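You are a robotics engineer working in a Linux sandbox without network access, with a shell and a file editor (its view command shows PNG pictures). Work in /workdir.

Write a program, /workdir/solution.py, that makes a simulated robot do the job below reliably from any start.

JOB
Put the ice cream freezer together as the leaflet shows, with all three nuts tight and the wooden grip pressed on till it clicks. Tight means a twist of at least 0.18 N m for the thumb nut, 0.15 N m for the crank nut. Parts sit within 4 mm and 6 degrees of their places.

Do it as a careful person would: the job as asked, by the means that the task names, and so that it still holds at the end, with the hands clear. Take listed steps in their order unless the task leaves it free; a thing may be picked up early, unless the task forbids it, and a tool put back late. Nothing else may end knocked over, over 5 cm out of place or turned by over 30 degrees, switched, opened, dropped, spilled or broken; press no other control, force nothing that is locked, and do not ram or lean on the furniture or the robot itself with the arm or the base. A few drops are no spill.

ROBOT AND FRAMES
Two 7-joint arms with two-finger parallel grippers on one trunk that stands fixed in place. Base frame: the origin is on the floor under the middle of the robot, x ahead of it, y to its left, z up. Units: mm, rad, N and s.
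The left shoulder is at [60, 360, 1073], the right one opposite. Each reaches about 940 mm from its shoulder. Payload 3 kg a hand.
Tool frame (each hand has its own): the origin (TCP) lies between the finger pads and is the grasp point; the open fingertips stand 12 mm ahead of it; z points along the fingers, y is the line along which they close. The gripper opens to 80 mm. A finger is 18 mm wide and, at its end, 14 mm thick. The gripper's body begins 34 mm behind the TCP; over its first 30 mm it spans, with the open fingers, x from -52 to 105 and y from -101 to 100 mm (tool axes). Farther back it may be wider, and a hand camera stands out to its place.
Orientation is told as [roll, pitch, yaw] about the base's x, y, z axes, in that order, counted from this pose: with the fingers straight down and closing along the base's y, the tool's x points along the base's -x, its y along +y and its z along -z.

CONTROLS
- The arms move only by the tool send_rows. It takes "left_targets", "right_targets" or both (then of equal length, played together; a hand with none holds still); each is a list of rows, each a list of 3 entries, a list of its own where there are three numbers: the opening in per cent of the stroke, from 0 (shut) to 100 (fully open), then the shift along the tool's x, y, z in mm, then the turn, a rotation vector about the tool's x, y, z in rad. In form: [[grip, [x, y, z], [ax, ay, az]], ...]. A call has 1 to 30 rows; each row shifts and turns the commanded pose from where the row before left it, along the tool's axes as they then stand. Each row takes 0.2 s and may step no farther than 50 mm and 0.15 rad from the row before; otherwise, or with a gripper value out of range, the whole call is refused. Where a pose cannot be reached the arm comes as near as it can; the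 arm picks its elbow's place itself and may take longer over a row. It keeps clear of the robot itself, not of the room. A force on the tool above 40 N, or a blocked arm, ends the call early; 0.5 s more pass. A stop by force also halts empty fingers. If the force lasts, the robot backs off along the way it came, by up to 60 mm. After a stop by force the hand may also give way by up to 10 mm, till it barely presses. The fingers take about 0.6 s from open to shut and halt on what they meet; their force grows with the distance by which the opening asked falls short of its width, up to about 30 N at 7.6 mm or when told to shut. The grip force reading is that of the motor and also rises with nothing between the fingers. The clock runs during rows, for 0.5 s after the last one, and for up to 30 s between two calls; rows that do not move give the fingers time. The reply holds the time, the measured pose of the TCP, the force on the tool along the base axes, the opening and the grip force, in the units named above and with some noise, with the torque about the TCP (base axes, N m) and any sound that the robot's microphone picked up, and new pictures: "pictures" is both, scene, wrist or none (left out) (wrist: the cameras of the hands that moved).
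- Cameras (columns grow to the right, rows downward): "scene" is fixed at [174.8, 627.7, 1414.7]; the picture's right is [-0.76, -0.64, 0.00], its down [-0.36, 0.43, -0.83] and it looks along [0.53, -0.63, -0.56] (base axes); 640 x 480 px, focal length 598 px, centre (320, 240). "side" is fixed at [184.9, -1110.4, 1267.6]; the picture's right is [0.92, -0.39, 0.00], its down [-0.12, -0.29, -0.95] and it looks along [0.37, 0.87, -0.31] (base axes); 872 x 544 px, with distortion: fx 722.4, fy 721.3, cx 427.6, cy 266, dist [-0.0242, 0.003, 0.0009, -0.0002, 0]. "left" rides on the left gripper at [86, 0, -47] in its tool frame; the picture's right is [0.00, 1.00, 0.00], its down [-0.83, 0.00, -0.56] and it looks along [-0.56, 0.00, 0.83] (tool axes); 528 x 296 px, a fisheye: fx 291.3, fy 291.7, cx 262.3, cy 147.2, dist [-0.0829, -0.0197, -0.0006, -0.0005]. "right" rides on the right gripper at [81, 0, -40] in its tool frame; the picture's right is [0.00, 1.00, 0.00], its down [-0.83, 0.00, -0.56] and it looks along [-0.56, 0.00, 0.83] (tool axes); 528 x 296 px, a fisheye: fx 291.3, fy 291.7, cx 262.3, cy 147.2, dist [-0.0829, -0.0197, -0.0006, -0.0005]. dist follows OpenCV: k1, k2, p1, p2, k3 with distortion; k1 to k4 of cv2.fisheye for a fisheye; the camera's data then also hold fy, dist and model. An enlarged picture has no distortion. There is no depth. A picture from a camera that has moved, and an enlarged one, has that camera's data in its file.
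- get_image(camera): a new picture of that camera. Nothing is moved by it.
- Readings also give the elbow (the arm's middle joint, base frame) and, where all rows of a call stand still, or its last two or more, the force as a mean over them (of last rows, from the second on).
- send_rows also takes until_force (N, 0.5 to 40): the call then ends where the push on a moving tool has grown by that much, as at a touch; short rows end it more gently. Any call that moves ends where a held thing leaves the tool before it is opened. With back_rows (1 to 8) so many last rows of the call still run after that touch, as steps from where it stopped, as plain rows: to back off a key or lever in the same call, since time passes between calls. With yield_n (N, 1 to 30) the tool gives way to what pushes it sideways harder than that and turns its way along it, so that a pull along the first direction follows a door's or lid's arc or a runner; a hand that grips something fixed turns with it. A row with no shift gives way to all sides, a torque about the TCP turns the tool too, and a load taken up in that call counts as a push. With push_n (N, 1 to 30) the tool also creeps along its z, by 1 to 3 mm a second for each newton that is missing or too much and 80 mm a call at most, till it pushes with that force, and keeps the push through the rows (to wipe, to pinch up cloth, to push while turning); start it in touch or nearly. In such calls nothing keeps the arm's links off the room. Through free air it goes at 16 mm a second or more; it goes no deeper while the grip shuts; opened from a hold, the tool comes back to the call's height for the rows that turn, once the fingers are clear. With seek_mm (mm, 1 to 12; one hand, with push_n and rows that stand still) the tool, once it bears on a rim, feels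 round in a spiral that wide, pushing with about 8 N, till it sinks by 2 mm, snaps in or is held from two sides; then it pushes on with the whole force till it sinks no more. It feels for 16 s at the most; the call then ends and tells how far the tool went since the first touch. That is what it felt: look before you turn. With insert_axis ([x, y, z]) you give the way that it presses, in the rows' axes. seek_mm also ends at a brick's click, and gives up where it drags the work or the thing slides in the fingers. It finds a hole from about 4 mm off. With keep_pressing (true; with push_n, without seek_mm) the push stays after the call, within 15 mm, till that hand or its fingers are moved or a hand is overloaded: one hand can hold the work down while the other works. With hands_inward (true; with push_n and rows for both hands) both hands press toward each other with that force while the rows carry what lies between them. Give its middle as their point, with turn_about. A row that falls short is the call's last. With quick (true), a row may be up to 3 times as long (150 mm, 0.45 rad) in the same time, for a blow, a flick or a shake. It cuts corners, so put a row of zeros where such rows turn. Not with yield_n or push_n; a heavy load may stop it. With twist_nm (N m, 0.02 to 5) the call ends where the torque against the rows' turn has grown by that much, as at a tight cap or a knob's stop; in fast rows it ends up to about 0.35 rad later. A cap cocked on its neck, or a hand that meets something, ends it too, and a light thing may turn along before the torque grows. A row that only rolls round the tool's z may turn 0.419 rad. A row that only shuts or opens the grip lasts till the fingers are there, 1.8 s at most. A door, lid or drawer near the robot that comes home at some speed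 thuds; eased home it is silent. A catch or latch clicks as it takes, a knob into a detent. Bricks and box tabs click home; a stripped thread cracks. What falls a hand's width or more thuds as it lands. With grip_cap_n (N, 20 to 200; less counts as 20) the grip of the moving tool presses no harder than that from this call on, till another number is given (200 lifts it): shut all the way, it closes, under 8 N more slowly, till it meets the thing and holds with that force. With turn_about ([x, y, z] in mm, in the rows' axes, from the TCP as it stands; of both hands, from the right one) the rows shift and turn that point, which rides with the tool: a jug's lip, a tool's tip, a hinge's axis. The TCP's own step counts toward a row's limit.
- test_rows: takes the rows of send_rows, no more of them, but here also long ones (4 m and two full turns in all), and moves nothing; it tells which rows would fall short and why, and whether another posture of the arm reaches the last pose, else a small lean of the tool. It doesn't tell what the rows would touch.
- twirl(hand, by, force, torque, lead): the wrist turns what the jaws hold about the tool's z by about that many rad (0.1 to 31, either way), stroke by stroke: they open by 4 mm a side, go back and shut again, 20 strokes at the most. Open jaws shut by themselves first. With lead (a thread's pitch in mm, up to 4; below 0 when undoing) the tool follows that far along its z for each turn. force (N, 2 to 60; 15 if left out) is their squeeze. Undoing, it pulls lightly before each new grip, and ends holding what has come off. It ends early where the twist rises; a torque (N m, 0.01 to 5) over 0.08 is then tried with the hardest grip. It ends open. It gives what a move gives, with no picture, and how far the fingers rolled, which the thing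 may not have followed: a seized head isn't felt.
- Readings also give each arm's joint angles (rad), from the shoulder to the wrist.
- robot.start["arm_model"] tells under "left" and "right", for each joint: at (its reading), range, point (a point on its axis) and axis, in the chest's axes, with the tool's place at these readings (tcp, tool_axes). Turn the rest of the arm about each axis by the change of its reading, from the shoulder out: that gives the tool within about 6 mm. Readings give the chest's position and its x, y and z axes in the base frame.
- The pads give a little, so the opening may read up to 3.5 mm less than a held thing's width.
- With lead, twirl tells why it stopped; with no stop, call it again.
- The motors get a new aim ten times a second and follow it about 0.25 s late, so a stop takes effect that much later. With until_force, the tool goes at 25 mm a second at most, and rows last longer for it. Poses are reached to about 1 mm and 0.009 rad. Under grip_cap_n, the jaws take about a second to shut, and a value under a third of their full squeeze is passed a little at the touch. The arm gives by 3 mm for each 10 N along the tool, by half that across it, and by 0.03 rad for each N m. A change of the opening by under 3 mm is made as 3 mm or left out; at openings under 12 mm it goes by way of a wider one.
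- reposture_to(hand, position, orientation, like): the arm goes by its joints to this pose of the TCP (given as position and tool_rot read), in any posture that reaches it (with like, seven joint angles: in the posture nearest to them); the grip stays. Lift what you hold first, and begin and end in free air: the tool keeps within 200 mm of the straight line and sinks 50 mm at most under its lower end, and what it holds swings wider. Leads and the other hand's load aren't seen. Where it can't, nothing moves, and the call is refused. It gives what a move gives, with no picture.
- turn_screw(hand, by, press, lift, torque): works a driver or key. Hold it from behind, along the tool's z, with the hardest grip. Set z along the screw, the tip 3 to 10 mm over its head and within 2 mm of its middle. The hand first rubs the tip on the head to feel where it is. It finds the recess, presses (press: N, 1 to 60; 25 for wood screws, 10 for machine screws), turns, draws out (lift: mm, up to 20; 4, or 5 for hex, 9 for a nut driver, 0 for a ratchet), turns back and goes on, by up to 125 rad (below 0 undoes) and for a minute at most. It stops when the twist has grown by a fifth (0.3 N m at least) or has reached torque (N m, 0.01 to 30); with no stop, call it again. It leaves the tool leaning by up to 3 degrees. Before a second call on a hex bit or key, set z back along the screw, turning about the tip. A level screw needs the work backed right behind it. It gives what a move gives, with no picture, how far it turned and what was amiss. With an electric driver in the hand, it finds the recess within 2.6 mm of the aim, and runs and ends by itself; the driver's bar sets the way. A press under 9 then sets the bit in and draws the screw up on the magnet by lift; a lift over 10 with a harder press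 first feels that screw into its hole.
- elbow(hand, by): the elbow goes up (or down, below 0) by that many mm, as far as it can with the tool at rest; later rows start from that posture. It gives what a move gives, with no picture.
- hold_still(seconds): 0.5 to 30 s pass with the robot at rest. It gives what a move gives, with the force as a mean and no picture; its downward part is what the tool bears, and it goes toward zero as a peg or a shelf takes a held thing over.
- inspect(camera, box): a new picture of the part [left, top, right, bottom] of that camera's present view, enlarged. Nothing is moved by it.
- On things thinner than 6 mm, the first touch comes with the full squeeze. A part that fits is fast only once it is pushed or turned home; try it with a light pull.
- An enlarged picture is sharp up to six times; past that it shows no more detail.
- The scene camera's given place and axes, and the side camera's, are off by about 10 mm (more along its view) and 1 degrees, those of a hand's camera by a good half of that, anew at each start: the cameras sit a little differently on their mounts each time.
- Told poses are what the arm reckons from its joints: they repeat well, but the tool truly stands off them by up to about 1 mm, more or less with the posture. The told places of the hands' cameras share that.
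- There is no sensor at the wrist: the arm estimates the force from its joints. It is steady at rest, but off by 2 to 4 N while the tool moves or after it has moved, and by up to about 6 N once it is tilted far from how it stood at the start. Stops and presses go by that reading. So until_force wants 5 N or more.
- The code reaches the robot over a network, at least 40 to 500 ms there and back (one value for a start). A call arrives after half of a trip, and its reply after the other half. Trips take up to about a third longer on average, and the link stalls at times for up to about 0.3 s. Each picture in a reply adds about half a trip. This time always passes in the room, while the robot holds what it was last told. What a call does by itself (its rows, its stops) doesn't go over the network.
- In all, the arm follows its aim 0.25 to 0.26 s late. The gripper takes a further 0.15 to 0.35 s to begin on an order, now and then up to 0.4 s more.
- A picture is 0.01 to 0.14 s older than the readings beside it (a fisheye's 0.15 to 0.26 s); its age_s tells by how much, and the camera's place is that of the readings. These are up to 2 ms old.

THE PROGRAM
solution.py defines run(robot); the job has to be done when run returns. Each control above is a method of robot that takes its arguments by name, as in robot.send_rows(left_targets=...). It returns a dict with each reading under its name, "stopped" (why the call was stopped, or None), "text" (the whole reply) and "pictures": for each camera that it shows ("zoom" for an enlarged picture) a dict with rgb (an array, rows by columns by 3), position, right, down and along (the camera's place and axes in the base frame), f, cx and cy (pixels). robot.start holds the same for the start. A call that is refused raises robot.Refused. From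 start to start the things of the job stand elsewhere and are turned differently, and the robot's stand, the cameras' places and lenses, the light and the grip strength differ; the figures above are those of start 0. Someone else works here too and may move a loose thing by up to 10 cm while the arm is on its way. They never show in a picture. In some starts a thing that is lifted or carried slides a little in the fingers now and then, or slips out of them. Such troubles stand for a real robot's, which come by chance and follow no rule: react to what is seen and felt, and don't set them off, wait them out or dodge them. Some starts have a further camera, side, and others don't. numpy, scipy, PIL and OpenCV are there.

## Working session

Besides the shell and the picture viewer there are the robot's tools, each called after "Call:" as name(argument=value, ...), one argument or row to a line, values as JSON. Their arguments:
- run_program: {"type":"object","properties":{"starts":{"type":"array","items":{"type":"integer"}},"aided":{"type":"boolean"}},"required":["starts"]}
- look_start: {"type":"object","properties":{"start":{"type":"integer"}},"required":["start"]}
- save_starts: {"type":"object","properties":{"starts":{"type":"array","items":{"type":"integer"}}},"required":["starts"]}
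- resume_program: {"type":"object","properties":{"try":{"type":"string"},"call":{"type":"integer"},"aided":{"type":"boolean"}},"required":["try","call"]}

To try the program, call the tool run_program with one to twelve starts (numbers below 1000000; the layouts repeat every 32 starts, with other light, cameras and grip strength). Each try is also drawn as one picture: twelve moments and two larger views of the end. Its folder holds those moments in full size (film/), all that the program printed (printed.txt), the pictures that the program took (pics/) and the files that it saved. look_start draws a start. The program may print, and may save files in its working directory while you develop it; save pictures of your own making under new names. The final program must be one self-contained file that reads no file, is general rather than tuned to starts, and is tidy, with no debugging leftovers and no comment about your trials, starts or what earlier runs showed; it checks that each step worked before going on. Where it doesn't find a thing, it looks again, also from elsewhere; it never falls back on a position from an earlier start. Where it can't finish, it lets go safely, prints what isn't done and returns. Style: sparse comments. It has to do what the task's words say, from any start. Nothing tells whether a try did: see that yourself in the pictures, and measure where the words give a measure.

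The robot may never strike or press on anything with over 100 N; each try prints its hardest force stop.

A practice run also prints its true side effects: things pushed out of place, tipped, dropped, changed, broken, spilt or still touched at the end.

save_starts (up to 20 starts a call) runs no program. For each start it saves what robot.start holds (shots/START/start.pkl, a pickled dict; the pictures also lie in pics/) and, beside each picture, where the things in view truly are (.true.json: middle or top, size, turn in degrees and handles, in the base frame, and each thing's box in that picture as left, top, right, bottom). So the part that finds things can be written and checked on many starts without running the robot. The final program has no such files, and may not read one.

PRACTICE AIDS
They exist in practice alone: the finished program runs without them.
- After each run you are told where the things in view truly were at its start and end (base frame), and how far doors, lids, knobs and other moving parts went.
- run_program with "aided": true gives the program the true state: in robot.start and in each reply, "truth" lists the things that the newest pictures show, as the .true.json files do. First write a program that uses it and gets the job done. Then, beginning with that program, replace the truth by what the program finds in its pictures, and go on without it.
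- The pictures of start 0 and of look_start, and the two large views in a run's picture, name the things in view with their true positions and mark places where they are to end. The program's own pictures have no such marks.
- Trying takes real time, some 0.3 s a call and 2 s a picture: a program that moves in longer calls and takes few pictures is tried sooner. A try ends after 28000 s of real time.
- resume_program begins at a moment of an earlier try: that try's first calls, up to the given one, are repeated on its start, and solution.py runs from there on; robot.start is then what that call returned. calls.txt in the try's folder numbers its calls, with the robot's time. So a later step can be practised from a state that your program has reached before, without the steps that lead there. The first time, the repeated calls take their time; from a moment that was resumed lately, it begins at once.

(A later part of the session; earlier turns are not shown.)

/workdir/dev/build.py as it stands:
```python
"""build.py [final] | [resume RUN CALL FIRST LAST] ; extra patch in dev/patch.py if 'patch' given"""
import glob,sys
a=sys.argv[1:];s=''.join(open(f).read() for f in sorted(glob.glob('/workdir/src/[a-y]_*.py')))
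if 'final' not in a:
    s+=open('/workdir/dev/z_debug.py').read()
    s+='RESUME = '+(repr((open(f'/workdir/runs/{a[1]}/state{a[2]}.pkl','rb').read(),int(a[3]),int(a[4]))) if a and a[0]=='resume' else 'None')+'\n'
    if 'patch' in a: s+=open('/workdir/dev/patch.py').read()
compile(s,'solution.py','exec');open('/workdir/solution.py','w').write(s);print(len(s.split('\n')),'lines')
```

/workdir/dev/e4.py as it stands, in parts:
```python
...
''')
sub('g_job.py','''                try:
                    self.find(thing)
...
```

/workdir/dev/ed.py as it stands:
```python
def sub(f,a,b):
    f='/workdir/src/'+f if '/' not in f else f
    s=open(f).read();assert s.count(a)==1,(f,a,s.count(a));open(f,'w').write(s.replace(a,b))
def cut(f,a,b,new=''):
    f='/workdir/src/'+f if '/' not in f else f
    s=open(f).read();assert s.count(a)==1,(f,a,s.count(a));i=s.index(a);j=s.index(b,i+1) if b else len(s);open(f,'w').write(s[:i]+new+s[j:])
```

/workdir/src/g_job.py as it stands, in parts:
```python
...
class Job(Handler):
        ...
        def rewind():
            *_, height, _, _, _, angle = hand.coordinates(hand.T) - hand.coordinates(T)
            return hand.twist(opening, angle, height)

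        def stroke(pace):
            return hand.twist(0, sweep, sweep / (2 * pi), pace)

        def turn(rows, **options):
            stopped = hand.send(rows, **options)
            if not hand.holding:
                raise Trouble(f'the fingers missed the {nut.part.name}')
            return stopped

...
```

```bash
cd /workdir; cat src/e_hand.py; cat runs/048_start7/printed.txt | cut -c1-2500
```

```text
# ---------------------------------------------------------------- hands

class Trouble(Exception):
    """A step did not work out."""


class Link:
    """The robot, with its latest readings and all that it has heard."""

    def __init__(self, robot):
        self.robot, self.readings, self.heard = robot, dict(robot.start), ''

    def call(self, control, **arguments):
        try:
            reply = getattr(self.robot, control)(**arguments)
        except self.robot.Refused as refusal:
            raise Trouble(f'the robot refuses: {refusal}') from refusal
        self.readings.update(reply)
        self.heard += str(reply.get('heard', ''))
        return reply


BODY_BOXES = np.array([[(-22, -101, -50), (22, 101, -34)], [(-33, -101, -105), (33, 101, -50)],
                       [(30, -16, -110), (106, 16, -34)], [(-53, -30, -92), (-32, 30, -54)],
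                       [(-88, -50, -150), (50, 50, -105)], [(-50, -50, -260), (50, 50, -150)]])


def hand_boxes(opening):
    gap = opening / 2
    fingers = [[(-9, gap, -6), (9, gap + 15, 12)], [(-9, -gap - 15, -6), (9, -gap, 12)],
               [(-10, gap + 8, -36), (10, gap + 26, -6)], [(-10, -gap - 26, -36), (10, -gap - 8, -6)]]
    return np.vstack([fingers, BODY_BOXES])


def box_distance(boxes, T, P):
    P = apply(inv(T), P)
    P = P[norm(P[:, :2], axis=1) < 136, None]
    return norm(np.maximum(boxes[:, 0] - P, P - boxes[:, 1]).clip(0), axis=2).min(initial=30)


@lru_cache(maxsize=None)
def spares(hold, shape):
    """Whether the open hand comes into the hold without touching the shape."""
    poses = [shifted(hold.T, hold.way_out(hold.T) * distance) for distance in (0, 15, 30)]
    return min(box_distance(hand_boxes(hold.opening), T, shape.skin) for T in poses) > 1.5


@lru_cache(maxsize=None)
def righted(hold, part, upside_down):
    """The stance that the hold can turn a fallen part to: upright or nearly, or first on its side."""
    x, y, _ = np.cross(hold.T[:3, 1], UP)
    heading = np.arctan2(y, x) + pi * (hold.T[:3, 2] @ [x, y, 0] < 0)
    for k in range(3):
        stance = part.tipped(heading, pi / 2 * upside_down + k * SLANT)
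        T = stance @ hold.T
        if T[2, 3] - extent(-T[2, :3], hold.opening) > 1.5 and lean_of(T) > pi - 1.1:
            return stance
    return None


def extent(way, opening):
    """How far the hand stands out from the TCP along a direction in the tool's axes."""
    return (hand_boxes(opening) * way).max(1).sum(1).max()


class Hand:
    def __init__(self, link, name):
        self.link, self.name, self.side = link, name, 1 if name == 'right' else -1
        self.shoulder = np.array(link.readings['chest position']) + [60, -360 * self.side, 0]
        self.lens = link.readings['pictures'][name]
        self.mount = Placement(inv(self.T) @ camera_frame(self.lens), [12, 6, 10, 0.008, 0.008, 0.008])
        self.jaws, self.still = 80.0, True
        self.load = self.hold = self.carried = None

    def reading(self, name):
        return np.array(self.link.readings[f'{self.name}_{name}'], float)

    @property
    def T(self):
        R = Rotation.from_euler('xyz', self.reading('tool_rot')).as_matrix()
        return frame(R @ DOWNWARD, self.reading('position'))

    def coordinates(self, T):
        """Position, swing off the vertical, and the yaw on the branch that the wrist can take."""
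        R = T[:3, :3] @ DOWNWARD
        yaw, middle = yaw_of(R), self.easy_yaw(T)
        return np.r_[T[:3, 3], turn_of(R @ spin(-yaw * UP)), middle + wrap(yaw - middle)]

    def easy_yaw(self, T):
        x, y, _ = T[:3, 3] - self.shoulder
        return np.arctan2(y, x) + self.side * pi / 4

    def wrist(self, T):
        axis = T[:3, 2]
        flange = T[:3, 3] - 207 * axis
        inward = np.cross(axis, np.cross(self.shoulder - flange, axis))
        return flange + 88 * inward / norm(inward)

    def strain(self, T):
        """Zero for an easy pose, growing toward the limits of the arm and infinite past them."""
        stretch = norm(self.wrist(T) - self.shoulder)
        twist = abs(self.coordinates(T)[6] - self.easy_yaw(T))
        if stretch > 716 or twist > 2.55:
            return np.inf
        return max(0, stretch - 670) / 3 + 10 * max(0, twist - 1.8) + twist

    def clearance(self, T, opening, P):
        """The room between the points or the wall and the hand at pose T, with its wrist and forearm."""
        wrist = self.wrist(T)
        axle = np.cross(T[:3, 2], wrist - T[:3, 3]) / 88
        if T[2, 3] - extent(-T[2, :3], opening) < TABLE + 1.5 or wrist[2] - 55 - 45 * abs(axle[2]) < TABLE:
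            return 0.0
        P = P[(norm(P[:, :2] - T[:2, 3], axis=1) < 400) & (P[:, 2] > T[2, 3] - 110)]
        housing = off_line(P, wrist - 85 * axle, wrist + 85 * axle).min(initial=99) - 62
        forearm = off_line(P, wrist, self.shoulder + 200 * UP).min(initial=99) - 55
        flank = max(T[1, 3] + extent(T[1, :3], opening), wrist[1] + 62 + 55 * abs(axle[1]))
        return min(box_distance(hand_boxes(opening), T, P), housing, forearm, WALL_Y - flank)

    def rows(self, steps):
        return [[self.jaws / 0.8, step[:3, 3].tolist(), turn_of(step[:3, :3]).tolist()] for step in steps]

    def send(self, rows, **options):
        """Tells whether the rows were stopped, which is trouble unless the options ask for it."""
        self.still = False
        for k in range(0, len(rows), 30):
            stop = self.link.call('send_rows', **{self.name + '_targets': rows[k:k + 30]}, **options)['stopped']
            if self.load and not self.holding:
                raise Trouble(f'the {self.load.part.name} slipped out of the fingers')
            if stop and not options:
                raise Trouble(stop)
            if stop:
                return True
        return False

    def between(self, start, goal, pace):
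        """Poses on the way, which begins and ends gently."""
        a = self.coordinates(start)
        way = self.coordinates(goal) - a
        n = 1 + int(max(norm(way[:3]) / pace, (norm(way[3:6]) + abs(way[6])) / 0.09))
        t = np.arange(1, n + 1)[:, None] / n
        return [frame(spin(c[3:6]) @ spin(UP * c[6]) @ DOWNWARD, c[:3]) for c in a + way * t * t * (3 - 2 * t)]

    def route(self, goals, pace):
        poses = [self.T]
        for goal in goals:
            poses += self.between(poses[-1], goal, pace)
        return self.rows([inv(a) @ b for a, b in zip(poses, poses[1:])])

    def miss(self, T):
        step = inv(self.T) @ T
        return np.hypot(norm(step[:3, 3]), 70 * norm(turn_of(step[:3, :3])))

    def go(self, *poses, within=2.0, pace=30):
        for _ in range(4):
            self.send(self.route(poses, pace))
            poses = poses[-1:]
            if self.miss(poses[0]) < within:
                return
        if self.miss(poses[0]) > within + 2:
            raise Trouble(f'the {self.name} hand falls short of its aim')

    def feel(self, T, force=7):
        """Goes slowly toward T; tells whether it touched something."""
        return self.send(self.route([T], 6), until_force=force)

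    def twist(self, opening, angle, sink, pace=0.4):
        """Rows that set the fingers, and then roll through the angle while the tool goes down by `sink`."""
        self.jaws, n = opening, 1 + int(abs(angle) / pace)
        return self.rows([np.eye(4)] + [upright(z=sink / n, yaw=angle / n)] * n)

    def bears(self, twist):
        """Whether what lies between the fingers withstands the twist."""
        reply = self.link.call('twirl', hand=self.name, by=0.8, force=60, torque=twist, lead=0.1)
        return 'torque asked' in (reply['stopped'] or '')

    def grip(self, opening):
        self.jaws = min(opening, 80)
        self.send(self.rows([np.eye(4)]))

    @property
    def holding(self):
        width = self.hold.width
        return max(1.5, width - 4) < self.reading('opening') < width + 3

    def raise_elbow(self):
        """Brings the elbow back up where it has swung out to the side."""
        if abs(self.reading('joint angles')[2]) > 0.6:
            self.link.call('elbow', hand=self.name, by=200)

    def rest(self):
        if not self.still:
            self.link.call('hold_still', seconds=0.5)
            self.still = True

    def view(self, box):
        self.rest()
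        picture = self.link.call('inspect', camera=self.name, box=[int(v) for v in box])['pictures']['zoom']
        view = View(picture, self.mount)
        view.covers.append((fingers_shape(self.reading('opening'))[0], view.tool))
        return view

    def look(self, P, margin):
        """An enlarged view of the points. Enlargements are square, so a strip sets their size."""
        self.rest()
        v = apply(inv(self.T @ self.mount.T), P)
        u = (v[:, :2] / v[:, 2:].clip(20)).clip(-1.1, 1.1)
        middle = ((u.min(0) + u.max(0)) / 2).clip((-0.9, -0.5), (0.9, 0.5))
        half = max(0.15, abs(u - middle).max() + margin / v[:, 2].mean())
        u = middle + [(-half, -0.02), (half, 0.02)]
        r = norm(u, axis=1, keepdims=True) + 1e-9
        t, (k1, k2) = np.arctan(r), self.lens['dist'][:2]
        u = u / r * t * (1 + k1 * t ** 2 + k2 * t ** 4) * self.lens['f'] + [self.lens['cx'], self.lens['cy']]
        rows, columns = self.lens['rgb'].shape[:2]
        row = np.clip(u[:, 1].mean(), 6, rows - 6)
        return self.view([max(u[0, 0], 0), row - 6, min(u[1, 0], columns), row + 6])

    def view_fingers(self):
        return self.view([90, 230, 434, 296])

    def find_camera(self, views):
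        """Finds the camera's true seat from views of the open fingers; gives the sights that tie it down."""
        edges = fingers_shape(80)[1]
        shifts = grid(spread(14, 1), spread(14, 1), spread(40, 2)) @ self.mount.guess[:3, :3].T
        dark, bright = grid([9], [-47.5, -43, 43, 47.5], [-4, 7]), grid([9], [-52, 52], [-4, 1, 6])
        score = 0
        for view in views:
            score += match(view, view.edge_maps(2), edges, view.tool, -shifts @ view.tool[:3, :3].T)
            for P, sign in ((bright, 1), (dark, -1)):
                u = np.round(view.project(apply(view.tool, P - shifts[:, None]))).astype(int).clip(0, view.size - 1)
                score += sign * np.log(view.soft.mean(2))[u[..., 1], u[..., 0]].mean(1)
        self.mount.offset[:3] = shifts[score.argmax()]
        sights = [Sight(view, edges, Placement(np.eye(4), np.zeros(6)), riding=True) for view in views]
        fit(sights, [self.mount], (6, 4, 3, 2.5))
        return sights


BRIDGE
While mounting the bridge: the bridge slipped out of the fingers.

NUT start:227[2] z888 g0 | f:102[12] z888 g34 | f:-24[21] z887 g33 | f:-149[31] z887 g33 | f:-277[38] z887 g33 | f:-403[2] z886 g33 | f:-530[10] z886 g33 | f:-655[20] z886 g33 | f:-782[28] z885 g33 | f:-907[38] z885 g33 | f:-1035[0] z884 g33 | f:-1160[10] z884 g33 | f:-1285[20] z884 g34 | f:-1412[28] z883 g33 | f:-1539[36] z883 g33 | S:-1666[44] z883 g33 | S:-1791[9] z882 g33 | S:-1917[18] z882 g33 | S:-1975[5] z882 g33 | S:-1975[5] z882 g33 | S:-1976[4] z882 g33 | S:-1976[4] z882 g33 | S:-1976[4] z882 g33 | S:-1976[4] z882 g33 | S:-1976[4] z882 g33 | fast:-1983[42] z882 g33 | fast:-1982[43] z882 g33 | slow:-1983[42] z882 g32 | back:-1982[43] z882 g33 | run:-1983[42] z882 g33 | open:-1983[42] z882 g0 | 
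NUT start:32[32] z888 g0 | f:-94[41] z888 g33 | f:-224[1] z887 g33 | f:-349[11] z887 g33 | f:-474[21] z887 g33 | f:-601[29] z886 g33 | f:-727[38] z886 g33 | f:-854[1] z885 g33 | f:-979[11] z885 g33 | f:-1105[20] z885 g33 | f:-1232[28] z884 g33 | f:-1358[37] z884 g33 | f:-1484[1] z884 g33 | f:-1609[11] z883 g33 | f:-1735[20] z883 g32 | S:-1862[28] z883 g33 | S:-1988[37] z882 g33 | S:-2115[0] z882 g33 | S:-2161[44] z882 g34 | S:-2161[44] z882 g33 | S:-2161[44] z882 g33 | S:-2161[44] z882 g33 | S:-2161[44] z882 g34 | S:-2161[44] z882 g33 | S:-2161[44] z882 g33 | fast:-2176[29] z882 g33 | fast:-2200[5] z882 g33 | slow:-2200[5] z882 g33 | back:-2175[30] z882 g33 | run:-2200[5] z882 g33 | open:-2200[5] z882 g0 | 
```

View /workdir/runs/048_start0/film.png

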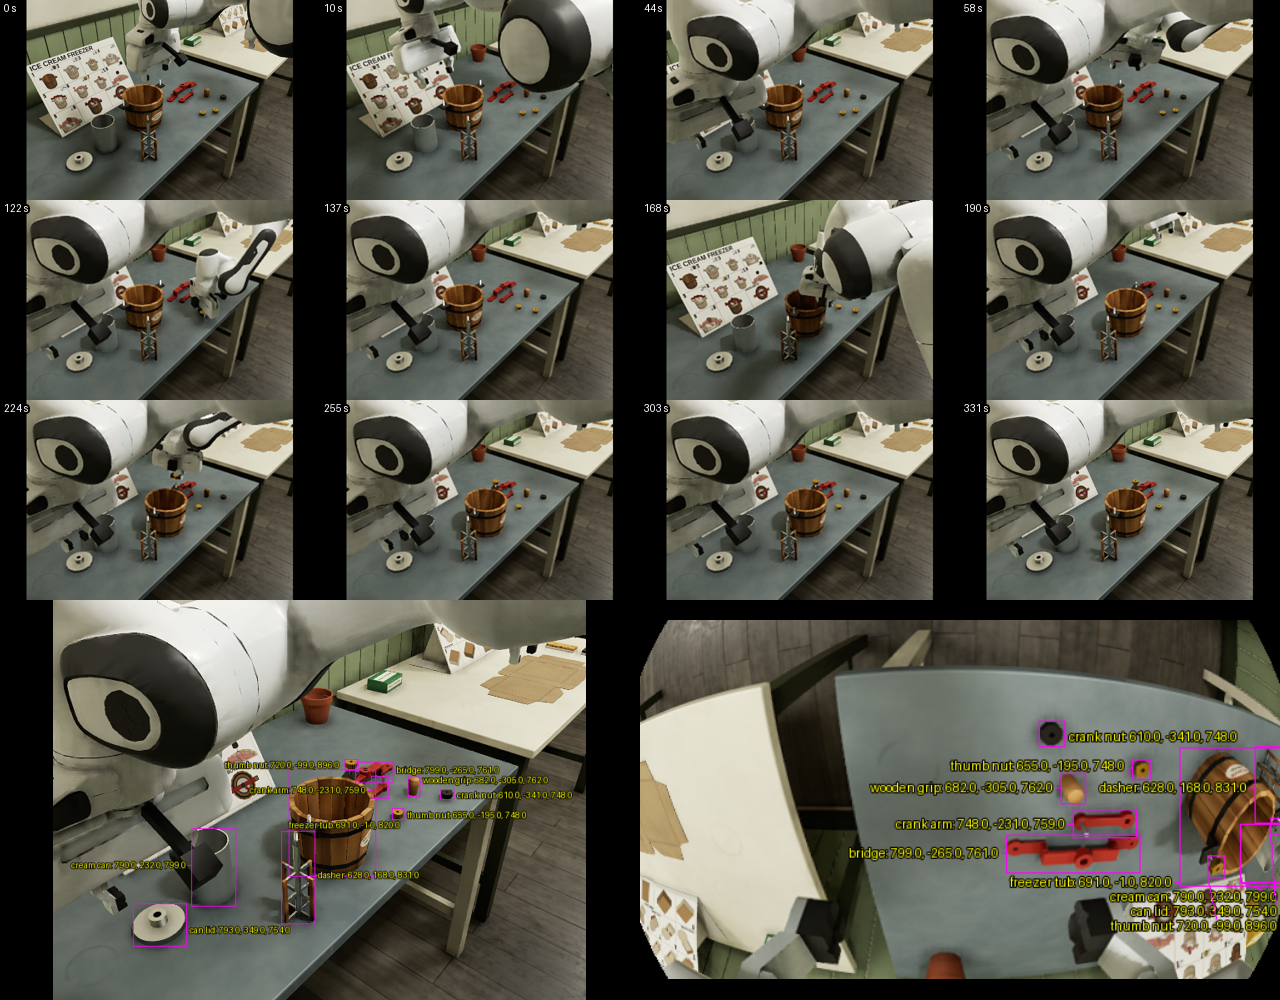

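```bash
cd /workdir; cat src/f_bench.py
```

```text
# ---------------------------------------------------------------- keeping track of the things

SURE = 0.62
LOOKOUTS = (680, 230), (610, 390), (660, 60)


class Bench:
    """What is known of the things on the table, and the ways to look at them."""

    def __init__(self, robot):
        self.link = Link(robot)
        self.left, self.right = self.hands = [Hand(self.link, name) for name in ('left', 'right')]
        self.things = [Thing(part) for part in
                       (TUB, BRIDGE, LID, CAN, CRANK, THUMB_NUT, THUMB_NUT, DASHER, GRIP, CRANK_NUT)]
        self.tub, self.bridge, self.lid, self.can, self.crank, *self.thumb_nuts = self.things[:7]
        self.dasher, self.grip, self.crank_nut = self.things[7:]
        self.tub.seat = np.eye(4)
        self.site, self.phantoms, self.failures = None, [], Counter()

    def others(self, thing=None):
        held = [hand.load for hand in self.hands]
        return [t for t in self.things if t is not thing and t.T is not None and t not in held]

    def loose(self, thing=None):
        return [t for t in self.others(thing) if t.seat is None]

    def scene(self, thing=None):
        return [(t.part.shape, t.T) for t in self.others(thing) if not (t if t.seat is None else self.tub).lost]

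    def obstacles(self, thing=None):
        return skins(self.others(thing))

    def place(self, thing, T):
        """Notes a thing's pose; what is mounted on it goes with it."""
        for rider in {self.tub: self.others(thing), self.crank: [self.grip]}.get(thing, ()):
            if rider.seat is not None:
                rider.T = T @ inv(thing.T) @ rider.T
        thing.T, thing.lost = T, False

    def appearance(self, thing):
        """The part to look for and what may hide it. The tub is taken with all that is fixed on it."""
        if thing is not self.tub or thing.T is None:
            return thing.part, self.scene(thing)
        fixed = [t for t in (self.tub, self.lid, self.bridge, *self.thumb_nuts) if t.seat is not None]
        inside = [self.can] * (self.can.seat is not None and self.lid.seat is None)
        part = copy(TUB)
        part.shape = Assembly([(t.part.shape, inv(thing.T) @ t.T) for t in fixed + inside])
        return part, [(t.part.shape, t.T) for t in self.loose() if not t.lost]

    def passes(self, hand, start, goal):
        """Whether the hand and its load keep well clear on the way. Low down, the ends may be tight."""
        P = self.obstacles()
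        tree = cKDTree(P)
        for T in hand.between(start, goal, 10):
            room = hand.clearance(T, hand.hold.width if hand.load else hand.jaws, P)
            if hand.load:
                skin = apply(T @ hand.carried, hand.load.part.shape.skin)
                room = min(room, tree.query(skin, distance_upper_bound=30)[0].min(), 3 * (skin[:, 2].min() - TABLE))
            ends = [norm((T - end)[:3, 3]) for end in (start, goal) if end[2, 3] < TABLE + 50]
            if room < min([24] + [1 + distance / 5 for distance in ends]):
                return False
        return True

    def travel(self, hand, T, within=2.0):
        """Goes up, across and down to T: with a load as low as is safe, else above all loose things."""
        start = hand.T
        height = max(start[2, 3] + 12, T[2, 3]) if hand.load else TABLE + 215
        while height < TABLE + 380 and not self.passes(hand, raised(start, height), raised(T, height)):
            height += 15
        hand.go(raised(start, height), raised(T, height), T, within=within)

    def park(self, hand):
        T = tool_pose((540, -460 * hand.side, 1080))
        if hand.miss(T) > 10:
            hand.raise_elbow()
            self.travel(hand, T, within=8)

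    def call_up(self, hand):
        self.park(self.left if hand is self.right else self.right)

    def overview(self, hand, lookout=LOOKOUTS[0]):
        hand.jaws = 80
        self.travel(hand, tool_pose((lookout[0], -lookout[1] * hand.side, 1080), tilt=-0.35), within=8)
        return hand.view([72, 0, 452, 296])

    def search(self, thing, views, stances):
        """Looks for a thing all over the views; of like finds, one in reach and near where it was counts."""
        def merit(T, score):
            astray = 0 if thing.T is None else norm((T - thing.T)[:2, 3])
            return score - 0.05 * lean_of(T) - astray / 2000 - max(0, T[0, 3] - 880) / 400

        part, others = self.appearance(thing)
        taken = [t.heart for t in self.others(thing) if not t.lost and t.seat is None] + self.phantoms
        found = [recognise(view, part, T, others) for view in views for stance in stances
                 for T in scan(view, part, stance, others)[:6]]
        found = [(T, score) for T, score in found
                 if score > SURE and all(norm((apply(T, part.heart) - spot)[:2]) > 18 for spot in taken)]
        if found:
            T = max(found, key=lambda find: merit(*find))[0]
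            self.place(thing, T @ upright(yaw=pi) if thing is self.tub and yaw_of(T) > 0 else T)

    def review(self, view):
        """Checks the things on the table that the view should show, and looks for those that are lost."""
        for thing in self.others():
            if thing.lost or not thing.on_table or norm(thing.heart - view.camera[:3, 3]) > 580:
                continue
            part, others = self.appearance(thing)
            shown, least, leeway = (0.5, SURE, (24, 0.5)) if thing is self.tub else (0.8, 0.5, ())
            if view.shown(part.shape, thing.T, others) > shown:
                T, score = recognise(view, part, thing.T, others, *leeway)
                if score > least:
                    self.place(thing, T)
                thing.lost = score <= least
        for thing in self.things:
            if thing.lost and thing is self.crank and thing.seat is not None:
                self.follow_crank(view)
            elif thing.lost:
                thing.T = thing.last = thing.last if thing.doubtful else thing.T
                self.search(thing, [view], thing.part.stances)
                thing.doubtful = thing is not self.tub

    def follow_crank(self, view):
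        """Finds which way the mounted crank points."""
        crank = self.crank
        shape = Assembly([(t.part.shape, inv(crank.T) @ t.T) for t in (crank, self.grip) if t.seat is not None])
        others = [(t.part.shape, t.T) for t in [self.crank_nut] if t.seat is not None]
        T, agreement = locate([view], shape, crank.T, crank.T[:3, 3], (4, 4, 0), spread(pi, 0.04)[:, None] * UP,
                              ON_TABLE, behind=others, thrift=0.01)
        if agreement > 0.55 and view.shown(shape, T, []) > 0.9:
            self.place(crank, T)

    def vantages(self, thing):
        """The poses from which a hand's camera has the thing close by, as (cost, hand, pose), the best first."""
        others, P, options = self.scene(thing), self.obstacles(), []
        for hand in self.hands:
            for distance, yaw, tilt in grid((190, 260, 330), COMPASS[::2], (0, 0.3, 0.6)):
                T = tool_pose(0, yaw, tilt)
                T = shifted(T, thing.heart - apply(T @ hand.mount.T, (0, 0, distance)))
                if hand.strain(T) < 12 and T[0, 3] > 450 and hand.clearance(T, 80, P) > 24:
                    hidden = hidden_by(others, thing.heart + ring(0, 0, 12, 8), (T @ hand.mount.T)[:3, 3]).mean()
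                    options.append((hand.strain(T) + 30 * hidden + distance / 40 + 5 * tilt, hand, T))
        return sorted(options, key=lambda option: option[0])

    def study(self, thing):
        """Tells from two sides, close by, how a thing rests; it is lost again if it is not there."""
        options = self.vantages(thing)
        if options:
            _, hand, first = options[0]
            second = min(options, key=lambda option: option[0] + 1000 * (option[1] is not hand)
                         + 40 * max(0, 1.2 - abs(yaw_of(option[2] @ inv(first)))))[2]
            self.call_up(hand)
            hand.jaws, views = 80, []
            for T in (first, second):
                self.travel(hand, T, within=15)
                views.append(hand.look(thing.skin, 25))
            T, agreement = best_stance(views, thing.part, thing.heart, self.scene(thing))
            if agreement > SURE:
                thing.T, thing.doubtful = T, False
                return
        thing.lost = True
        self.phantoms.append(thing.heart)

    def find(self, thing):
        """Has a fresh look at the thing's part of the table, and goes on looking till it is found."""
        hands = self.hands if thing.T is None or thing.T[1, 3] > 0 else self.hands[::-1]
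        self.phantoms = []
        for lookout in LOOKOUTS[::-1] if thing is self.tub else LOOKOUTS:
            for hand in hands:
                self.call_up(hand)
                view = self.overview(hand, lookout)
                for _ in range(2):
                    self.review(view)
                    if thing.lost:
                        break
                    if thing.doubtful:
                        self.study(thing)
                    if not thing.lost:
                        return
        raise Trouble(f'the {thing.part.name} is nowhere to be seen')

    def find_missing(self):
        for thing in self.things:
            if thing.lost or thing.doubtful:
                with suppress(Trouble):
                    self.find(thing)

    def get_bearings(self):
        """Finds where the cameras truly sit, from the fingers and the tub, and then all things."""
        fingers = [[hand.view_fingers()] for hand in self.hands]
        views = []
        for hand in self.hands:
            hand.go(tool_pose((hand.T[0, 3], -hand.side * LOOKOUTS[0][1], 1080)), within=8)
        for hand, seen in zip(self.hands, fingers):
            views.append(self.overview(hand))
            seen[:] = hand.find_camera(seen + [hand.view_fingers()])
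        self.search(self.tub, views, TUB.stances)
        if self.tub.lost:
            self.find(self.tub)
        for hand, seen in zip(self.hands, fingers):
            self.call_up(hand)
            x, y = np.clip(self.tub.T[:2, 3], (680, -60), (810, 60))
            tub, sights = Placement(self.tub.T, (9, 9, 0.5, 0.001, 0.001, 0.05)), []
            for T in (tool_pose((x - 70, y - 30 * hand.side, 1030)),
                      frame(spin([0, -0.4, 0]), (x - 110, y - 10 * hand.side, 1030)) @ tool_pose(0, 2.6 * hand.side)):
                hand.go(T)
                sights.append(Sight(hand.look(self.tub.skin, 10), TUB.shape, tub, trust=0.05))
            fit(seen + sights, [hand.mount, tub], (8, 6, 4, 3, 2.5))
            self.place(self.tub, tub.T)
        for thing in self.things:
            if thing.lost:
                self.search(thing, views, thing.part.stances[:1])
        self.find_missing()

    def measure(self, thing, views, pivot, reach=6, rise=2, lean=0.002, turn=0.06):
        """Fits a thing in close views; the arm's own errors go into its pose."""
        turn *= bool(thing.part.period_in(thing.T))
        turns = [UP * a + thing.T[:3, 1] * b for a in spread(turn, 0.03) for b in spread(0.12 * (lean > 0.05), 0.06)]
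        T, agreement = locate(views, thing.part.shape, thing.T, pivot, (reach, reach, rise), turns,
                              (reach, reach, rise, lean, lean, turn), behind=self.scene(thing))
        if agreement < 0.5:
            thing.lost = thing.seat is None or thing is self.crank
            raise Trouble(f'the {thing.part.name} is not where it was expected')
        self.place(thing, T)


# ---------------------------------------------------------------- taking and moving things

SPOTS = np.arange(500, 1000, 5), np.arange(-650, 650, 5)
BERTH = 100


class Handler(Bench):
    """Takes things, stands them up and clears the way, so that the tub stands at a site in easy reach."""

    def effort(self, hand, hold, T, P, least=5, rises=(0, 30, 70, 120)):
        """How awkward it is to get to tool pose T and away among the points; infinite where it can't be done."""
        strain, room = max(hand.strain(T), hand.strain(shifted(T, hold.way_out(T) * rises[-1]))), np.inf
        for way in {tuple(rise * way) for rise in rises for way in (UP, hold.way_out(T))}:
            if strain < np.inf and room >= least:
                room = min(room, hand.clearance(shifted(T, way), hold.opening, P))
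        return strain + 2 * max(0, 22 - room) + 15 * self.failures[hand, hold] if room >= least else np.inf

    def grasps(self, part, T, holds, P, least=5):
        """The ways to take a part that stands at T, as (effort, hand, hold)."""
        for hold in holds:
            tool = T @ hold.T
            tilt = pi - lean_of(tool)
            if tilt < 1.2 and abs(tool[2, 1]) < 0.2 and spares(hold, part.shape):
                for hand in self.hands:
                    effort = self.effort(hand, hold, tool, P, least) + 50 * tilt
                    if effort < np.inf:
                        yield effort, hand, hold

    def best_grasps(self, thing, holds, least=5):
        grasps = self.grasps(thing.part, thing.T, holds, self.obstacles(thing), least)
        return sorted(grasps, key=lambda option: option[0])

    def take(self, hand, thing, hold):
        def pose(distance):
            T = thing.T @ hold.T
            return shifted(T, hold.way_out(T) * distance)

        self.call_up(hand)
        hand.jaws, views = hold.opening, []
        hover = 24 + ((thing.skin - pose(0)[:3, 3]) @ hold.way_out(pose(0))).max()
        self.failures[hand, hold] += 1
        for distance, reach in ((hover + 60, 10), (hover, 4)):
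            hand.go(pose(distance)) if views else self.travel(hand, pose(distance))
            views.append(hand.look(thing.skin, 12))
            self.measure(thing, views, thing.heart, reach)
        hand.go(pose(hover - 8), within=0.6)
        if hand.feel(pose(0)):
            raise Trouble(f'something is in the way of the fingers at the {thing.part.name}')
        hand.go(pose(0), within=0.7)
        hand.grip(0)
        hand.hold, hand.carried = hold, inv(hand.T) @ thing.T
        if not hand.holding:
            raise Trouble(f'the fingers missed the {thing.part.name}')
        self.failures[hand, hold] -= 1
        hand.carried = shifted(hand.carried, [0, -(hand.carried @ hold.T)[1, 3], 0])
        hand.load = thing

    def let_go(self, hand, T):
        """Opens the fingers and draws them clear of the thing, which then stands at T."""
        thing, hand.load = hand.load, None
        self.place(thing, T)
        hand.grip(hand.hold.opening)
        way = hand.hold.way_out(hand.T)
        hand.go(shifted(hand.T, way * (30 + ((thing.skin - hand.T[:3, 3]) @ way).max())), pace=15, within=4)

    def set_down(self, hand, place):
        T = place @ inv(hand.carried)
        if apply(hand.T @ hand.carried, hand.load.part.shape.skin)[:, 2].min() > TABLE + 15:
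            hand.go(raised(hand.T, TABLE + 320), within=8)
        self.travel(hand, shifted(T, UP * 12))
        hand.feel(shifted(T, UP * -6), 6)
        self.let_go(hand, place)

    def in_way(self, skin, place):
        """Whether the tub would come too near to the points on its way to the place."""
        limit = 128 if skin[:, 2].max() > TABLE + 120 else min(98, off_way(skin, self.tub.T, self.tub.T).min() - 1)
        return off_way(skin, self.tub.T, place).min() < limit

    def handy(self, thing, T, P, least):
        """Whether the thing could be taken from T to be mounted or righted, among the points and beside the freezer."""
        part, freezer = thing.part, [TUB.shape.skin]
        if thing not in (self.can, self.dasher, self.bridge):
            freezer += [BRIDGE.shape.skin + 135 * UP, DASHER.shape.skin + 23 * UP]
        holds, T = part.holds, part.settled(T)
        if lean_of(T) > 0.5:
            holds = [hold for hold in part.pinches if righted(hold, part, lean_of(T) > 2.5) is not None]
        return any(self.grasps(part, T, holds, np.vstack([P, apply(self.site, np.vstack(freezer))]), least))

    def free_places(self, thing, hand, stance, shunned):
        """Poses in this stance with room round them, off the tub's way and the table's edge, the nearest first."""
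        spots, skin = grid(*SPOTS), apply(stance, thing.part.shape.skin)
        room = np.minimum(off_way(spots, self.tub.T, self.site) - 150, spots[:, 0] - TABLE_X[0] - 35)
        for other in self.others(thing):
            margin = 50 if max(skin[:, 2].max(), other.top - TABLE) > 60 else 22
            room = np.minimum(room, cKDTree(other.skin[:, :2]).query(spots)[0] - margin)
        if shunned is not None:
            room = np.minimum(room, cKDTree(shunned[:, :2]).query(spots)[0] - BERTH - skin[:, 2].max())
        turns = spread(pi if thing.fallen else pi / 2, pi / 6)
        places = grid(np.arange(580, 861, 15), np.arange(-495, 496, 15), turns)
        elsewhere = norm(places[:, :2] - thing.heart[:2], axis=1) > 25 * (not thing.fallen)
        places = places[elsewhere & (norm(places[:, :2] - hand.shoulder[:2], axis=1) < 740)]
        P = (places @ [1, 1j, 0])[:, None] + np.exp(1j * places[:, 2:]) * (skin[::1 + len(skin) // 60] @ [1, 1j, 0])
        cells = [np.searchsorted(axis[:-1], values) for axis, values in zip(SPOTS, (P.real, P.imag))]
        room = room.reshape(len(SPOTS[0]), -1)[tuple(cells)].min(1)
        cost = norm(places[:, :2] - thing.heart[:2], axis=1) + 20 * abs(places[:, 2]) - 5 * room.clip(0, 25)
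        return (upright(x, y, TABLE, turn) @ stance for x, y, turn in places[room > 0][np.argsort(cost[room > 0])])

    def free_place(self, thing, hand, hold, stance, shunned=None):
        """The nearest place that is free and handy, and that the hold can bring the thing to."""
        turn = hand.coordinates(thing.T @ hold.T)[6] - hand.coordinates(stance @ hold.T)[6]
        P = self.obstacles(thing)
        for T in islice(self.free_places(thing, hand, upright(yaw=turn) @ stance, shunned), 0, 1500, 5):
            if self.effort(hand, hold, T @ hold.T, P, 10) < 30 and self.handy(thing, T, P, 14):
                return T
        return None

    def moves(self, thing):
        """Lists of ways to carry the thing off, as (effort, hand, hold, stance to end in); the better kinds first."""
        part = thing.part
        if thing.fallen:
            grasps = self.best_grasps(thing, part.pinches, 3)
            stances = [righted(hold, part, lean_of(thing.T) > 2.5) for _, _, hold in grasps]
            yield [(effort + 150 * lean_of(stance), hand, hold, stance)
                   for (effort, hand, hold), stance in zip(grasps, stances) if stance is not None]
        stance = min(part.stances, key=lambda stance: norm(stance[2, :3] - thing.T[2, :3]))
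        for holds in (part.holds, part.pinches):
            yield [(*grasp, stance) for grasp in self.best_grasps(thing, holds, 3)]

    def relocate(self, thing, shunned=None):
        """Carries the thing to a free place, well away from the shunned points; tells whether there was a way."""
        if thing.doubtful and not thing.lost:
            self.study(thing)
        if thing.lost:
            return False
        if self.beyond_reach(thing):
            self.fetch(thing)
        fallen = thing.fallen
        for moves in self.moves(thing):
            options = []
            for hand in self.hands:
                own = sorted((move for move in moves if move[1] is hand), key=lambda move: move[0])
                for effort, _, hold, stance in own[:2] + own[2:12:4]:
                    place = self.free_place(thing, hand, hold, stance, shunned)
                    if place is not None:
                        options.append((effort + 0.2 * norm((place - thing.T)[:2, 3]), hand, hold, place))
            if options:
                _, hand, hold, place = min(options, key=lambda option: option[0])
                self.take(hand, thing, hold)
                self.set_down(hand, place)
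                thing.lost = fallen
                return True
        return False

    def beyond_reach(self, thing):
        return not any(self.grasps(thing.part, thing.T, thing.part.holds + thing.part.pinches, NOTHING))

    def lanes(self, bridge):
        """Ways to push the crank arm under the bridge and draw it back, as (effort, hand, hold, pose, pull)."""
        P = skins(t for t in self.others() if t.seat is not None)
        for effort, hand, hold in self.best_grasps(self.crank, PIN_HOLDS):
            x, y, _ = bridge.heart - hand.shoulder
            pull = np.hypot(x, y) - 850
            for swerve in spread(0.45, 0.15):
                T = upright(*bridge.heart[:2], TABLE + 7, np.arctan2(y, x) + pi + swerve)
                extra = max(self.effort(hand, hold, T @ upright(back) @ hold.T, P) for back in (0, pull + 50))
                if extra < np.inf and cKDTree(P).query(bridge.skin + pull * T[:3, 0])[0].min() > 8:
                    yield effort + extra + 30 * abs(swerve), hand, hold, T, pull

    def fetch(self, thing):
        """Brings the bridge in from beyond reach: the crank arm, held by its pin, lifts it under the arch."""
        crank = self.crank
        if thing is not self.bridge or thing.fallen:
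            thing.doubtful = True
            raise Trouble(f'the {thing.part.name} seems to be out of reach')
        lane = None if crank.fallen else min(self.lanes(thing), key=lambda option: option[0], default=None)
        if lane is None:
            self.move_aside(crank)
            raise Trouble('there was no way to fetch the bridge')
        _, hand, hold, T, pull = lane
        way = T[:3, 0]
        swept = np.vstack([thing.skin + pull * way, T[:3, 3] + np.arange(0, pull + 270, 10)[:, None] * way])
        for other in self.loose():
            gap = cKDTree(swept[:, :2]).query(other.skin[:, :2])[0].min()
            if other not in (thing, crank) and gap < 2 * (other.top - TABLE):
                self.relocate(other, swept)
        self.take(hand, crank, hold)
        T = T @ inv(hand.carried)
        self.travel(hand, shifted(T, 50 * way), within=1)
        thing.lost = True
        if not hand.feel(T):
            lift = 15 * UP
            hand.go(*[shifted(T, step) for step in (lift, lift + pull * way, pull * way)], pace=4)
            thing.T = shifted(thing.T, pull * way)
        hand.go(shifted(T, (pull + 50) * way), pace=8)
        self.put_away(hand)
        self.find(thing)

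    def put_away(self, hand):
        thing = hand.load
        place = self.free_place(thing, hand, hand.hold, np.eye(4))
        self.set_down(hand, thing.T if place is None else place)

    def drag_tub(self, places):
        """Drags the tub to the first of the places that it can be brought to; tells whether there was one."""
        tub, P = self.tub, skins(self.loose())
        grasps = self.best_grasps(tub, TUB.holds)
        for place in places:
            options = [(effort + self.effort(hand, hold, place @ hold.T, P) + 40 * (hold.width > 20), hand, hold)
                       for effort, hand, hold in grasps
                       if all(hand.clearance(T, hold.width, P) > 5
                              for T in hand.between(tub.T @ hold.T, place @ hold.T, 25))]
            effort, hand, hold = min(options, key=lambda option: option[0], default=(np.inf, None, None))
            if effort < np.inf:
                self.take(hand, tub, hold)
                hand.go(upright(*place[:2, 3], tub.T[2, 3], yaw_of(place)) @ inv(hand.carried), pace=8, within=3)
                self.let_go(hand, place)
                tub.lost = True
                self.find(tub)
                return True
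        return False

    def make_room(self, thing):
        """Moves the neighbour that hems the thing in the most and can be moved."""
        tree = cKDTree(thing.skin[:, :2])
        gaps = {t: tree.query(t.skin[:, :2])[0].min() - (t.top - TABLE) / 2 for t in [self.tub, *self.loose(thing)]}
        for neighbour in sorted(gaps, key=gaps.get)[:4]:
            if neighbour is self.tub:
                places = [shifted(self.tub.T, way) for way in grid(spread(120, 30), spread(120, 30), [0])]
                places = [T for T in places if 640 < T[0, 3] < 810 and norm((T - self.tub.T)[:3, 3]) > 50
                          and not any(self.in_way(t.skin, T) for t in self.loose())]
                if self.drag_tub(sorted(places, key=lambda T: -tree.query(T[:2, 3])[0])[:12]):
                    return
            elif gaps[neighbour] < BERTH and self.relocate(neighbour, thing.skin):
                return
        raise Trouble(f'there is no room to take the {thing.part.name}')

    def unprop(self, thing):
        """A lost thing may be leaning on a neighbour beside which its like was seen; that neighbour is moved."""
        tree = cKDTree(self.obstacles(thing)[:, :2])
        for x, y, _ in self.phantoms:
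            T = upright(x, y, TABLE) @ thing.part.stances[0]
            if tree.query((x, y))[0] < thing.part.radius(T) + 15:
                thing.T = thing.last = T
                self.make_room(thing)
                return

    def move_aside(self, thing):
        for _ in range(4):
            if thing.lost or thing.on_table:
                self.find(thing)
            if self.relocate(thing):
                return
            self.make_room(thing)
        raise Trouble(f'the {thing.part.name} cannot be moved')

    def choose_site(self):
        """Both hands work over the tub's middle, and the right one brings a nut to either stud."""
        jobs = (self.left, 0, 330), (self.right, 0, 300), (self.right, 102, 200), (self.right, -102, 200)
        tub, hearts = self.tub.T, np.array([t.heart for t in self.loose()]).reshape(-1, 3)

        def cost(site):
            strain = sum(hand.strain(tool_pose(apply(site, (x, 0, z)), hand.easy_yaw(site))) for hand, x, z in jobs)
            crowding = (190 - off_way(hearts, tub, site)).clip(0).sum()
            return strain + 0.1 * norm((site - tub)[:3, 3]) + 20 * abs(yaw_of(inv(site) @ tub)) + 0.3 * crowding

        return min((upright(x, y, TABLE, yaw_of(tub) + turn)
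                    for x, y, turn in grid(np.arange(660, 761, 10), spread(50, 10), spread(0.3, 0.15))), key=cost)

    def bring_tub(self):
        """Clears the tub's way and draws it to its site, unless it stands there."""
        if self.tub.lost:
            self.find(self.tub)
        self.site = self.choose_site() if self.site is None else self.site
        off = inv(self.site) @ self.tub.T
        if norm(off[:2, 3]) < (20 if self.can.seat is None else 40) and abs(yaw_of(off)) < 0.3:
            return
        self.find_missing()
        for thing in sorted(self.loose(), key=lambda t: -t.top):
            if self.in_way(thing.skin, self.site):
                self.move_aside(thing)
            elif not self.handy(thing, thing.T, NOTHING, 10):
                self.find(thing)
                self.relocate(thing)
        self.find(self.tub)
        if any(self.in_way(t.skin, self.site) for t in self.loose()):
            raise Trouble("something has come into the tub's way")
        if not self.drag_tub([self.site]):
            self.move_aside(min(self.loose(), key=lambda t: off_way(t.skin, self.tub.T, self.site).min() - t.top))
            raise Trouble('there was no room to take hold of the tub')

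    def recover(self):
        """Leaves both hands empty and clear of the things."""
        for hand in self.hands:
            thing = hand.load
            if thing and thing is not self.tub and hand.holding:
                try:
                    self.set_down(hand, thing.T) if thing.on_table else self.put_away(hand)
                except Trouble:
                    if hand.load and hand.holding:
                        hand.feel(shifted(hand.T, UP * (TABLE - hand.T[2, 3])))
            if thing:
                thing.lost, hand.load = True, None
            hand.grip(max(hand.jaws, hand.reading('opening') + 12))
            hand.go(raised(hand.T, 1020), within=30)
```

```bash
cd /workdir; cat src/a_geometry.py | head -120; cat src/d_parts.py
```

```text
"""Assembles the ice cream freezer, guided by edge models fitted to the hand cameras' pictures."""
from collections import Counter
from contextlib import suppress
from copy import copy
from functools import cached_property, lru_cache, partial
from itertools import islice

import cv2
import numpy as np
from numpy import pi
from numpy.linalg import inv, norm
from scipy.spatial import cKDTree
from scipy.spatial.transform import Rotation

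TABLE = 740.0
TABLE_X, TABLE_Y = (535, 1010), (-560, 560)
WALL_Y = 625
UP = np.array([0.0, 0.0, 1.0])
NOTHING = np.zeros((0, 3))
DOWNWARD = np.diag([-1.0, 1.0, -1.0])
ON_TABLE = (5, 5, 0.3, 0.001, 0.001, 0.1)


# ---------------------------------------------------------------- geometry

def spin(v):
    return Rotation.from_rotvec(v).as_matrix()


def turn_of(R):
    return Rotation.from_matrix(R).as_rotvec()


def frame(R=np.eye(3), p=(0, 0, 0)):
    T = np.eye(4)
    T[:3, :3], T[:3, 3] = R, p
    return T


def upright(x=0.0, y=0.0, z=0.0, yaw=0.0):
    return frame(spin(UP * yaw), (x, y, z))


def shifted(T, v):
    return frame(T[:3, :3], T[:3, 3] + v)


def raised(T, height):
    return shifted(T, UP * max(0, height - T[2, 3]))


def backed(T, distance):
    return shifted(T, -distance * T[:3, 2])


def tool_pose(p, yaw=0.0, tilt=0.0):
    """Fingers down, closing across the heading `yaw` and leaning toward it by `tilt`."""
    return frame(spin(UP * yaw) @ spin([0, -tilt, 0]) @ DOWNWARD, p)


def apply(T, P):
    return np.asarray(P, float) @ T[:3, :3].T + T[:3, 3]


def wrap(angle, period=2 * pi):
    return (angle + period / 2) % period - period / 2


def yaw_of(T):
    return np.arctan2(T[1, 0] - T[0, 1], T[0, 0] + T[1, 1])


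def lean_of(T):
    return np.arccos(np.clip(T[2, 2], -1, 1))


def off_line(P, a, b):
    P, way = P - a, b - a
    return norm(P - (P @ way / (way @ way + 1e-9)).clip(0, 1)[..., None] * way, axis=-1)


def off_way(P, A, B):
    """How far the points lie from the way from pose A to pose B, seen from above."""
    return off_line(P[..., :2], A[:2, 3], B[:2, 3])


def grid(*ranges):
    return np.stack(np.meshgrid(*ranges, indexing='ij'), -1).reshape(-1, len(ranges))


def spread(limit, step):
    n = int(np.ceil(limit / step - 1e-6))
    return np.arange(-n, n + 1) * step


def segments(ends, pitch):
    """Points along straight edges, each with its direction."""
    rows = [np.zeros((0, 6))]
    for a, b in np.array(ends, float):
        n = max(2, round(norm(b - a) / pitch))
        t = (np.arange(n)[:, None] + 0.5) / n
        rows.append(np.c_[a + t * (b - a), np.tile((b - a) / norm(b - a), (n, 1))])
    return np.vstack(rows)


def loop(corners, pitch):
    return segments(list(zip(corners, np.roll(corners, -1, 0))), pitch)


def ring(x, z, r, n):
    a = np.arange(n) * 2 * pi / n
    return np.c_[x + r * np.cos(a), r * np.sin(a), np.full(n, z)]


def circle(x, z, r):
    P = ring(x, z, r, int(16 + 1.2 * r))
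    return np.c_[P, np.cross(UP, P - [x, 0, z]) / r]


def cone_planes(x, z0, z1, r0, r1, n=20):
# ---------------------------------------------------------------- parts

# Least and greatest brightness, redness and yellowness.
WOOD = (-2, 0.15, -0.3), (0.8, 0.7, 0.33)
BRASS = (-1.2, -0.15, 0.3), (1.2, 0.5, 3)
RED = (-2, 0.6, -3), (1, 3, -0.3)
BLACK = (-5, -0.3, -0.3), (-0.55, 0.3, 0.3)
STEEL = (-1.5, -0.2, -0.25), (2, 0.2, 0.25)
BARE = (-1.2, -0.16, -0.16), (0.42, 0.16, 0.16)


class Part:
    """A kind of thing. It looks the same after a turn by `period`; 0 stands for round.

    Its tint has at least the share `fill` in what is seen within `blot` mm of its `heart`. The `holds`
    are fit for mounting it, the `pinches` only for moving it about, and `falls` are the ways it may lie.
    """

    def __init__(self, name, shape, period, tint, heart, blot, holds, pinches=(), falls=(), fill=0.4):
        self.name, self.shape, self.period, self.tint, self.fill = name, shape, period, tint, fill
        self.heart, self.blot, self.holds, self.pinches = np.array(heart, float), blot, holds, list(pinches)
        self.stances = [self.tipped(*fall) for fall in ((0, 0), *falls)]

    def tipped(self, heading, angle):
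        """Its pose on level ground, with the heart over the origin, when tipped toward the heading."""
        R = spin([0, angle, 0]) @ spin(-heading * UP)
        x, y, _ = R @ self.heart
        return frame(R, (-x, -y, -(self.shape.skin @ R[2]).min()))

    def settled(self, T):
        """The pose in which it comes to rest on the table, when let go at T."""
        lean = min(map(lean_of, self.stances), key=lambda lean: abs(lean - lean_of(T)))
        axis = np.cross(T[:3, 2], UP)
        R = spin(axis / (norm(axis) + 1e-9) * (lean_of(T) - lean)) @ T[:3, :3]
        return frame(R, (*T[:2, 3], TABLE - (self.shape.skin @ R[2]).min()))

    def radius(self, T):
        return norm((self.shape.skin - self.heart) @ T[:2, :3].T, axis=1).max()

    def period_in(self, T):
        return self.period if abs(T[2, 2]) > 0.9 else 2 * pi


class Hold:
    """A pose of the tool in a part's frame, and the width between the pads."""

    def __init__(self, T, width, pinch=False):
        self.T, self.width, self.opening, self.pinch = T, width, min(width + 16, 80), pinch

    def way_out(self, T):
        return -T[:3, 2] if self.pinch else UP


COMPASS = np.arange(24) * pi / 12
TILTS = 0, 0.3, -0.3, 0.55, -0.55
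SLANT = pi / 24


def poses_round(x, z, offset, yaws, tilts):
    return [tool_pose((x - s * np.sin(a), s * np.cos(a), z), a, tilt)
            for a in yaws for s in {offset, -offset} for tilt in tilts]


def holds_at(x, z, width, offset=0.0, yaws=COMPASS, tilts=TILTS):
    return [Hold(T, width) for T in poses_round(x, z, offset, yaws, tilts)]


def pinches_at(x, z, width, offset=0.0, yaws=COMPASS):
    return [Hold(backed(T, 6), width, True) for T in poses_round(x, z, offset, yaws, spread(pi, SLANT))]


def pinches_endwise(x, z, width):
    return [Hold(backed(frame(spin(UP * a) @ spin([roll, 0, 0]), (x, 0, z)), 8), width, True)
            for a in COMPASS for roll in (pi / 2, -pi / 2)]


def nut_part(name, shape, tint, width):
    return Part(name, shape, 0, tint, (0, 0, 10), 9, holds_at(0, 15, width, tilts=[0]),
                pinches_at(0, 12.5, width) + pinches_at(0, 3.5, width) + pinches_endwise(0, 8, 16),
                [(0, pi / 2), (0, pi)])


STAVES = [(k + 0.5) * pi / 8 + half for k in range(-3, 3) for half in (0, pi)]
ACROSS = dict(yaws=(0, pi), tilts=TILTS[:3])
TUB = Part('tub', tub_shape(), pi, WOOD, (0, 0, 90), 85, holds_at(0, 127, 9.5, 77, STAVES, [0])
           + holds_at(104, 134, 27.6, **ACROSS) + holds_at(-104, 134, 27.6, **ACROSS), fill=0.2)
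CAN = Part('can', can_shape(), 0, STEEL, (0, 0, 60), 25, holds_at(0, 106, 3.6, 40),
           pinches_at(0, 104, 3.6, 40)
           + [Hold(backed(T, 27), 75.5, True) for T in poses_round(0, 59, 0, COMPASS, (pi / 2, -pi / 2))],
           [(0, pi / 2)])
DASHER = Part('dasher', dasher_shape(), pi / 2, STEEL, (0, 0, 60), 36, holds_at(0, 152, 11.5),
              pinches_at(0, 135, 11.5), [(pi / 4, pi / 2), (0, pi / 2)])
LID = Part('lid', lid_shape(), 0, STEEL, (0, 0, 11), 25, holds_at(0, 32, 29.2), pinches_at(0, 24, 29.2))
BRIDGE = Part('bridge', bridge_shape(), pi, RED, (0, 0, 30), 12,
              holds_at(-30, 32, 23.5, yaws=[0]) + holds_at(30, 32, 23.5, yaws=[pi]),
              pinches_at(0, 36, 29.2) + pinches_at(0, 41, 29.2) + pinches_at(0, 45, 29.2)
              + pinches_endwise(-32, 29, 7.2) + pinches_endwise(32, 29, 7.2), [(pi / 2, pi / 2)])
CRANK = Part('crank arm', crank_shape(), 2 * pi, RED, (38, 0, 8), 8, holds_at(26, 14.5, 15.4, 0, [pi], TILTS[:3]),
             pinches_at(42, 12, 15.4, yaws=(0, pi)) + pinches_at(80, 27, 7.9), [(pi / 2, pi / 2), (-pi / 2, pi / 2)])
PIN_HOLDS = holds_at(80, 31, 7.9, 0, [pi], (0.4, 0.5)) + holds_at(80, 31, 7.9, 0, [0], (-0.5, -0.8))
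THUMB_NUT = nut_part('thumb nut', nut_shape(5.8, 12.9, 12.05), BRASS, 25.2)
CRANK_NUT = nut_part('crank nut', nut_shape(5.5, 14.4, 14), BLACK, 29)
GRIP = Part('wooden grip', grip_shape(), 0, WOOD, (0, 0, 26), 9, holds_at(0, 28, 26.1, tilts=[0]),
            pinches_at(0, 28, 26.1) + pinches_endwise(0, 21.5, 43), [(0, 1.48)])


class Thing:
    """A part in the room. `seat` is its place in the tub's frame, once it is mounted.

    It is `doubtful` where it was found anew from afar, and `last` is then where it was known to be.
    """

    def __init__(self, part):
        self.part, self.lost, self.doubtful = part, True, False
        self.T = self.last = self.seat = None

    @property
    def skin(self):
        return apply(self.T, self.part.shape.skin)

    @property
    def top(self):
        return self.skin[:, 2].max()

    @property
    def on_table(self):
        return self.skin[:, 2].min() < TABLE + 10

    @property
    def fallen(self):
        return lean_of(self.T) > 0.5

    @property
    def heart(self):
        return apply(self.T, self.part.heart)


def skins(things):
    return np.vstack([NOTHING] + [thing.skin for thing in things])
```

```bash
cd /workdir/dev; python3 - <<'E'
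from ed import *
sub('g_job.py',"""        for _ in range(4):
            turn(rewind() + stroke(0.12))
""","""        # Brisk strokes carry the nut over catches on its seat.
        for pace in [0.12] * 2 + [0.4] * 6:
            turn(rewind() + stroke(pace))
""")
E
python3 build.py final; cd ..; awk 'length>120' solution.py | wc -l; python3 -m pyflakes solution.py 2>&1 | head; grep -n "open(\|pickle\|truth\|import os\|imwrite" solution.py; cp solution.py dev/final_A.py
```

```text
1803 lines
0
python3.13: No module named pyflakes
```

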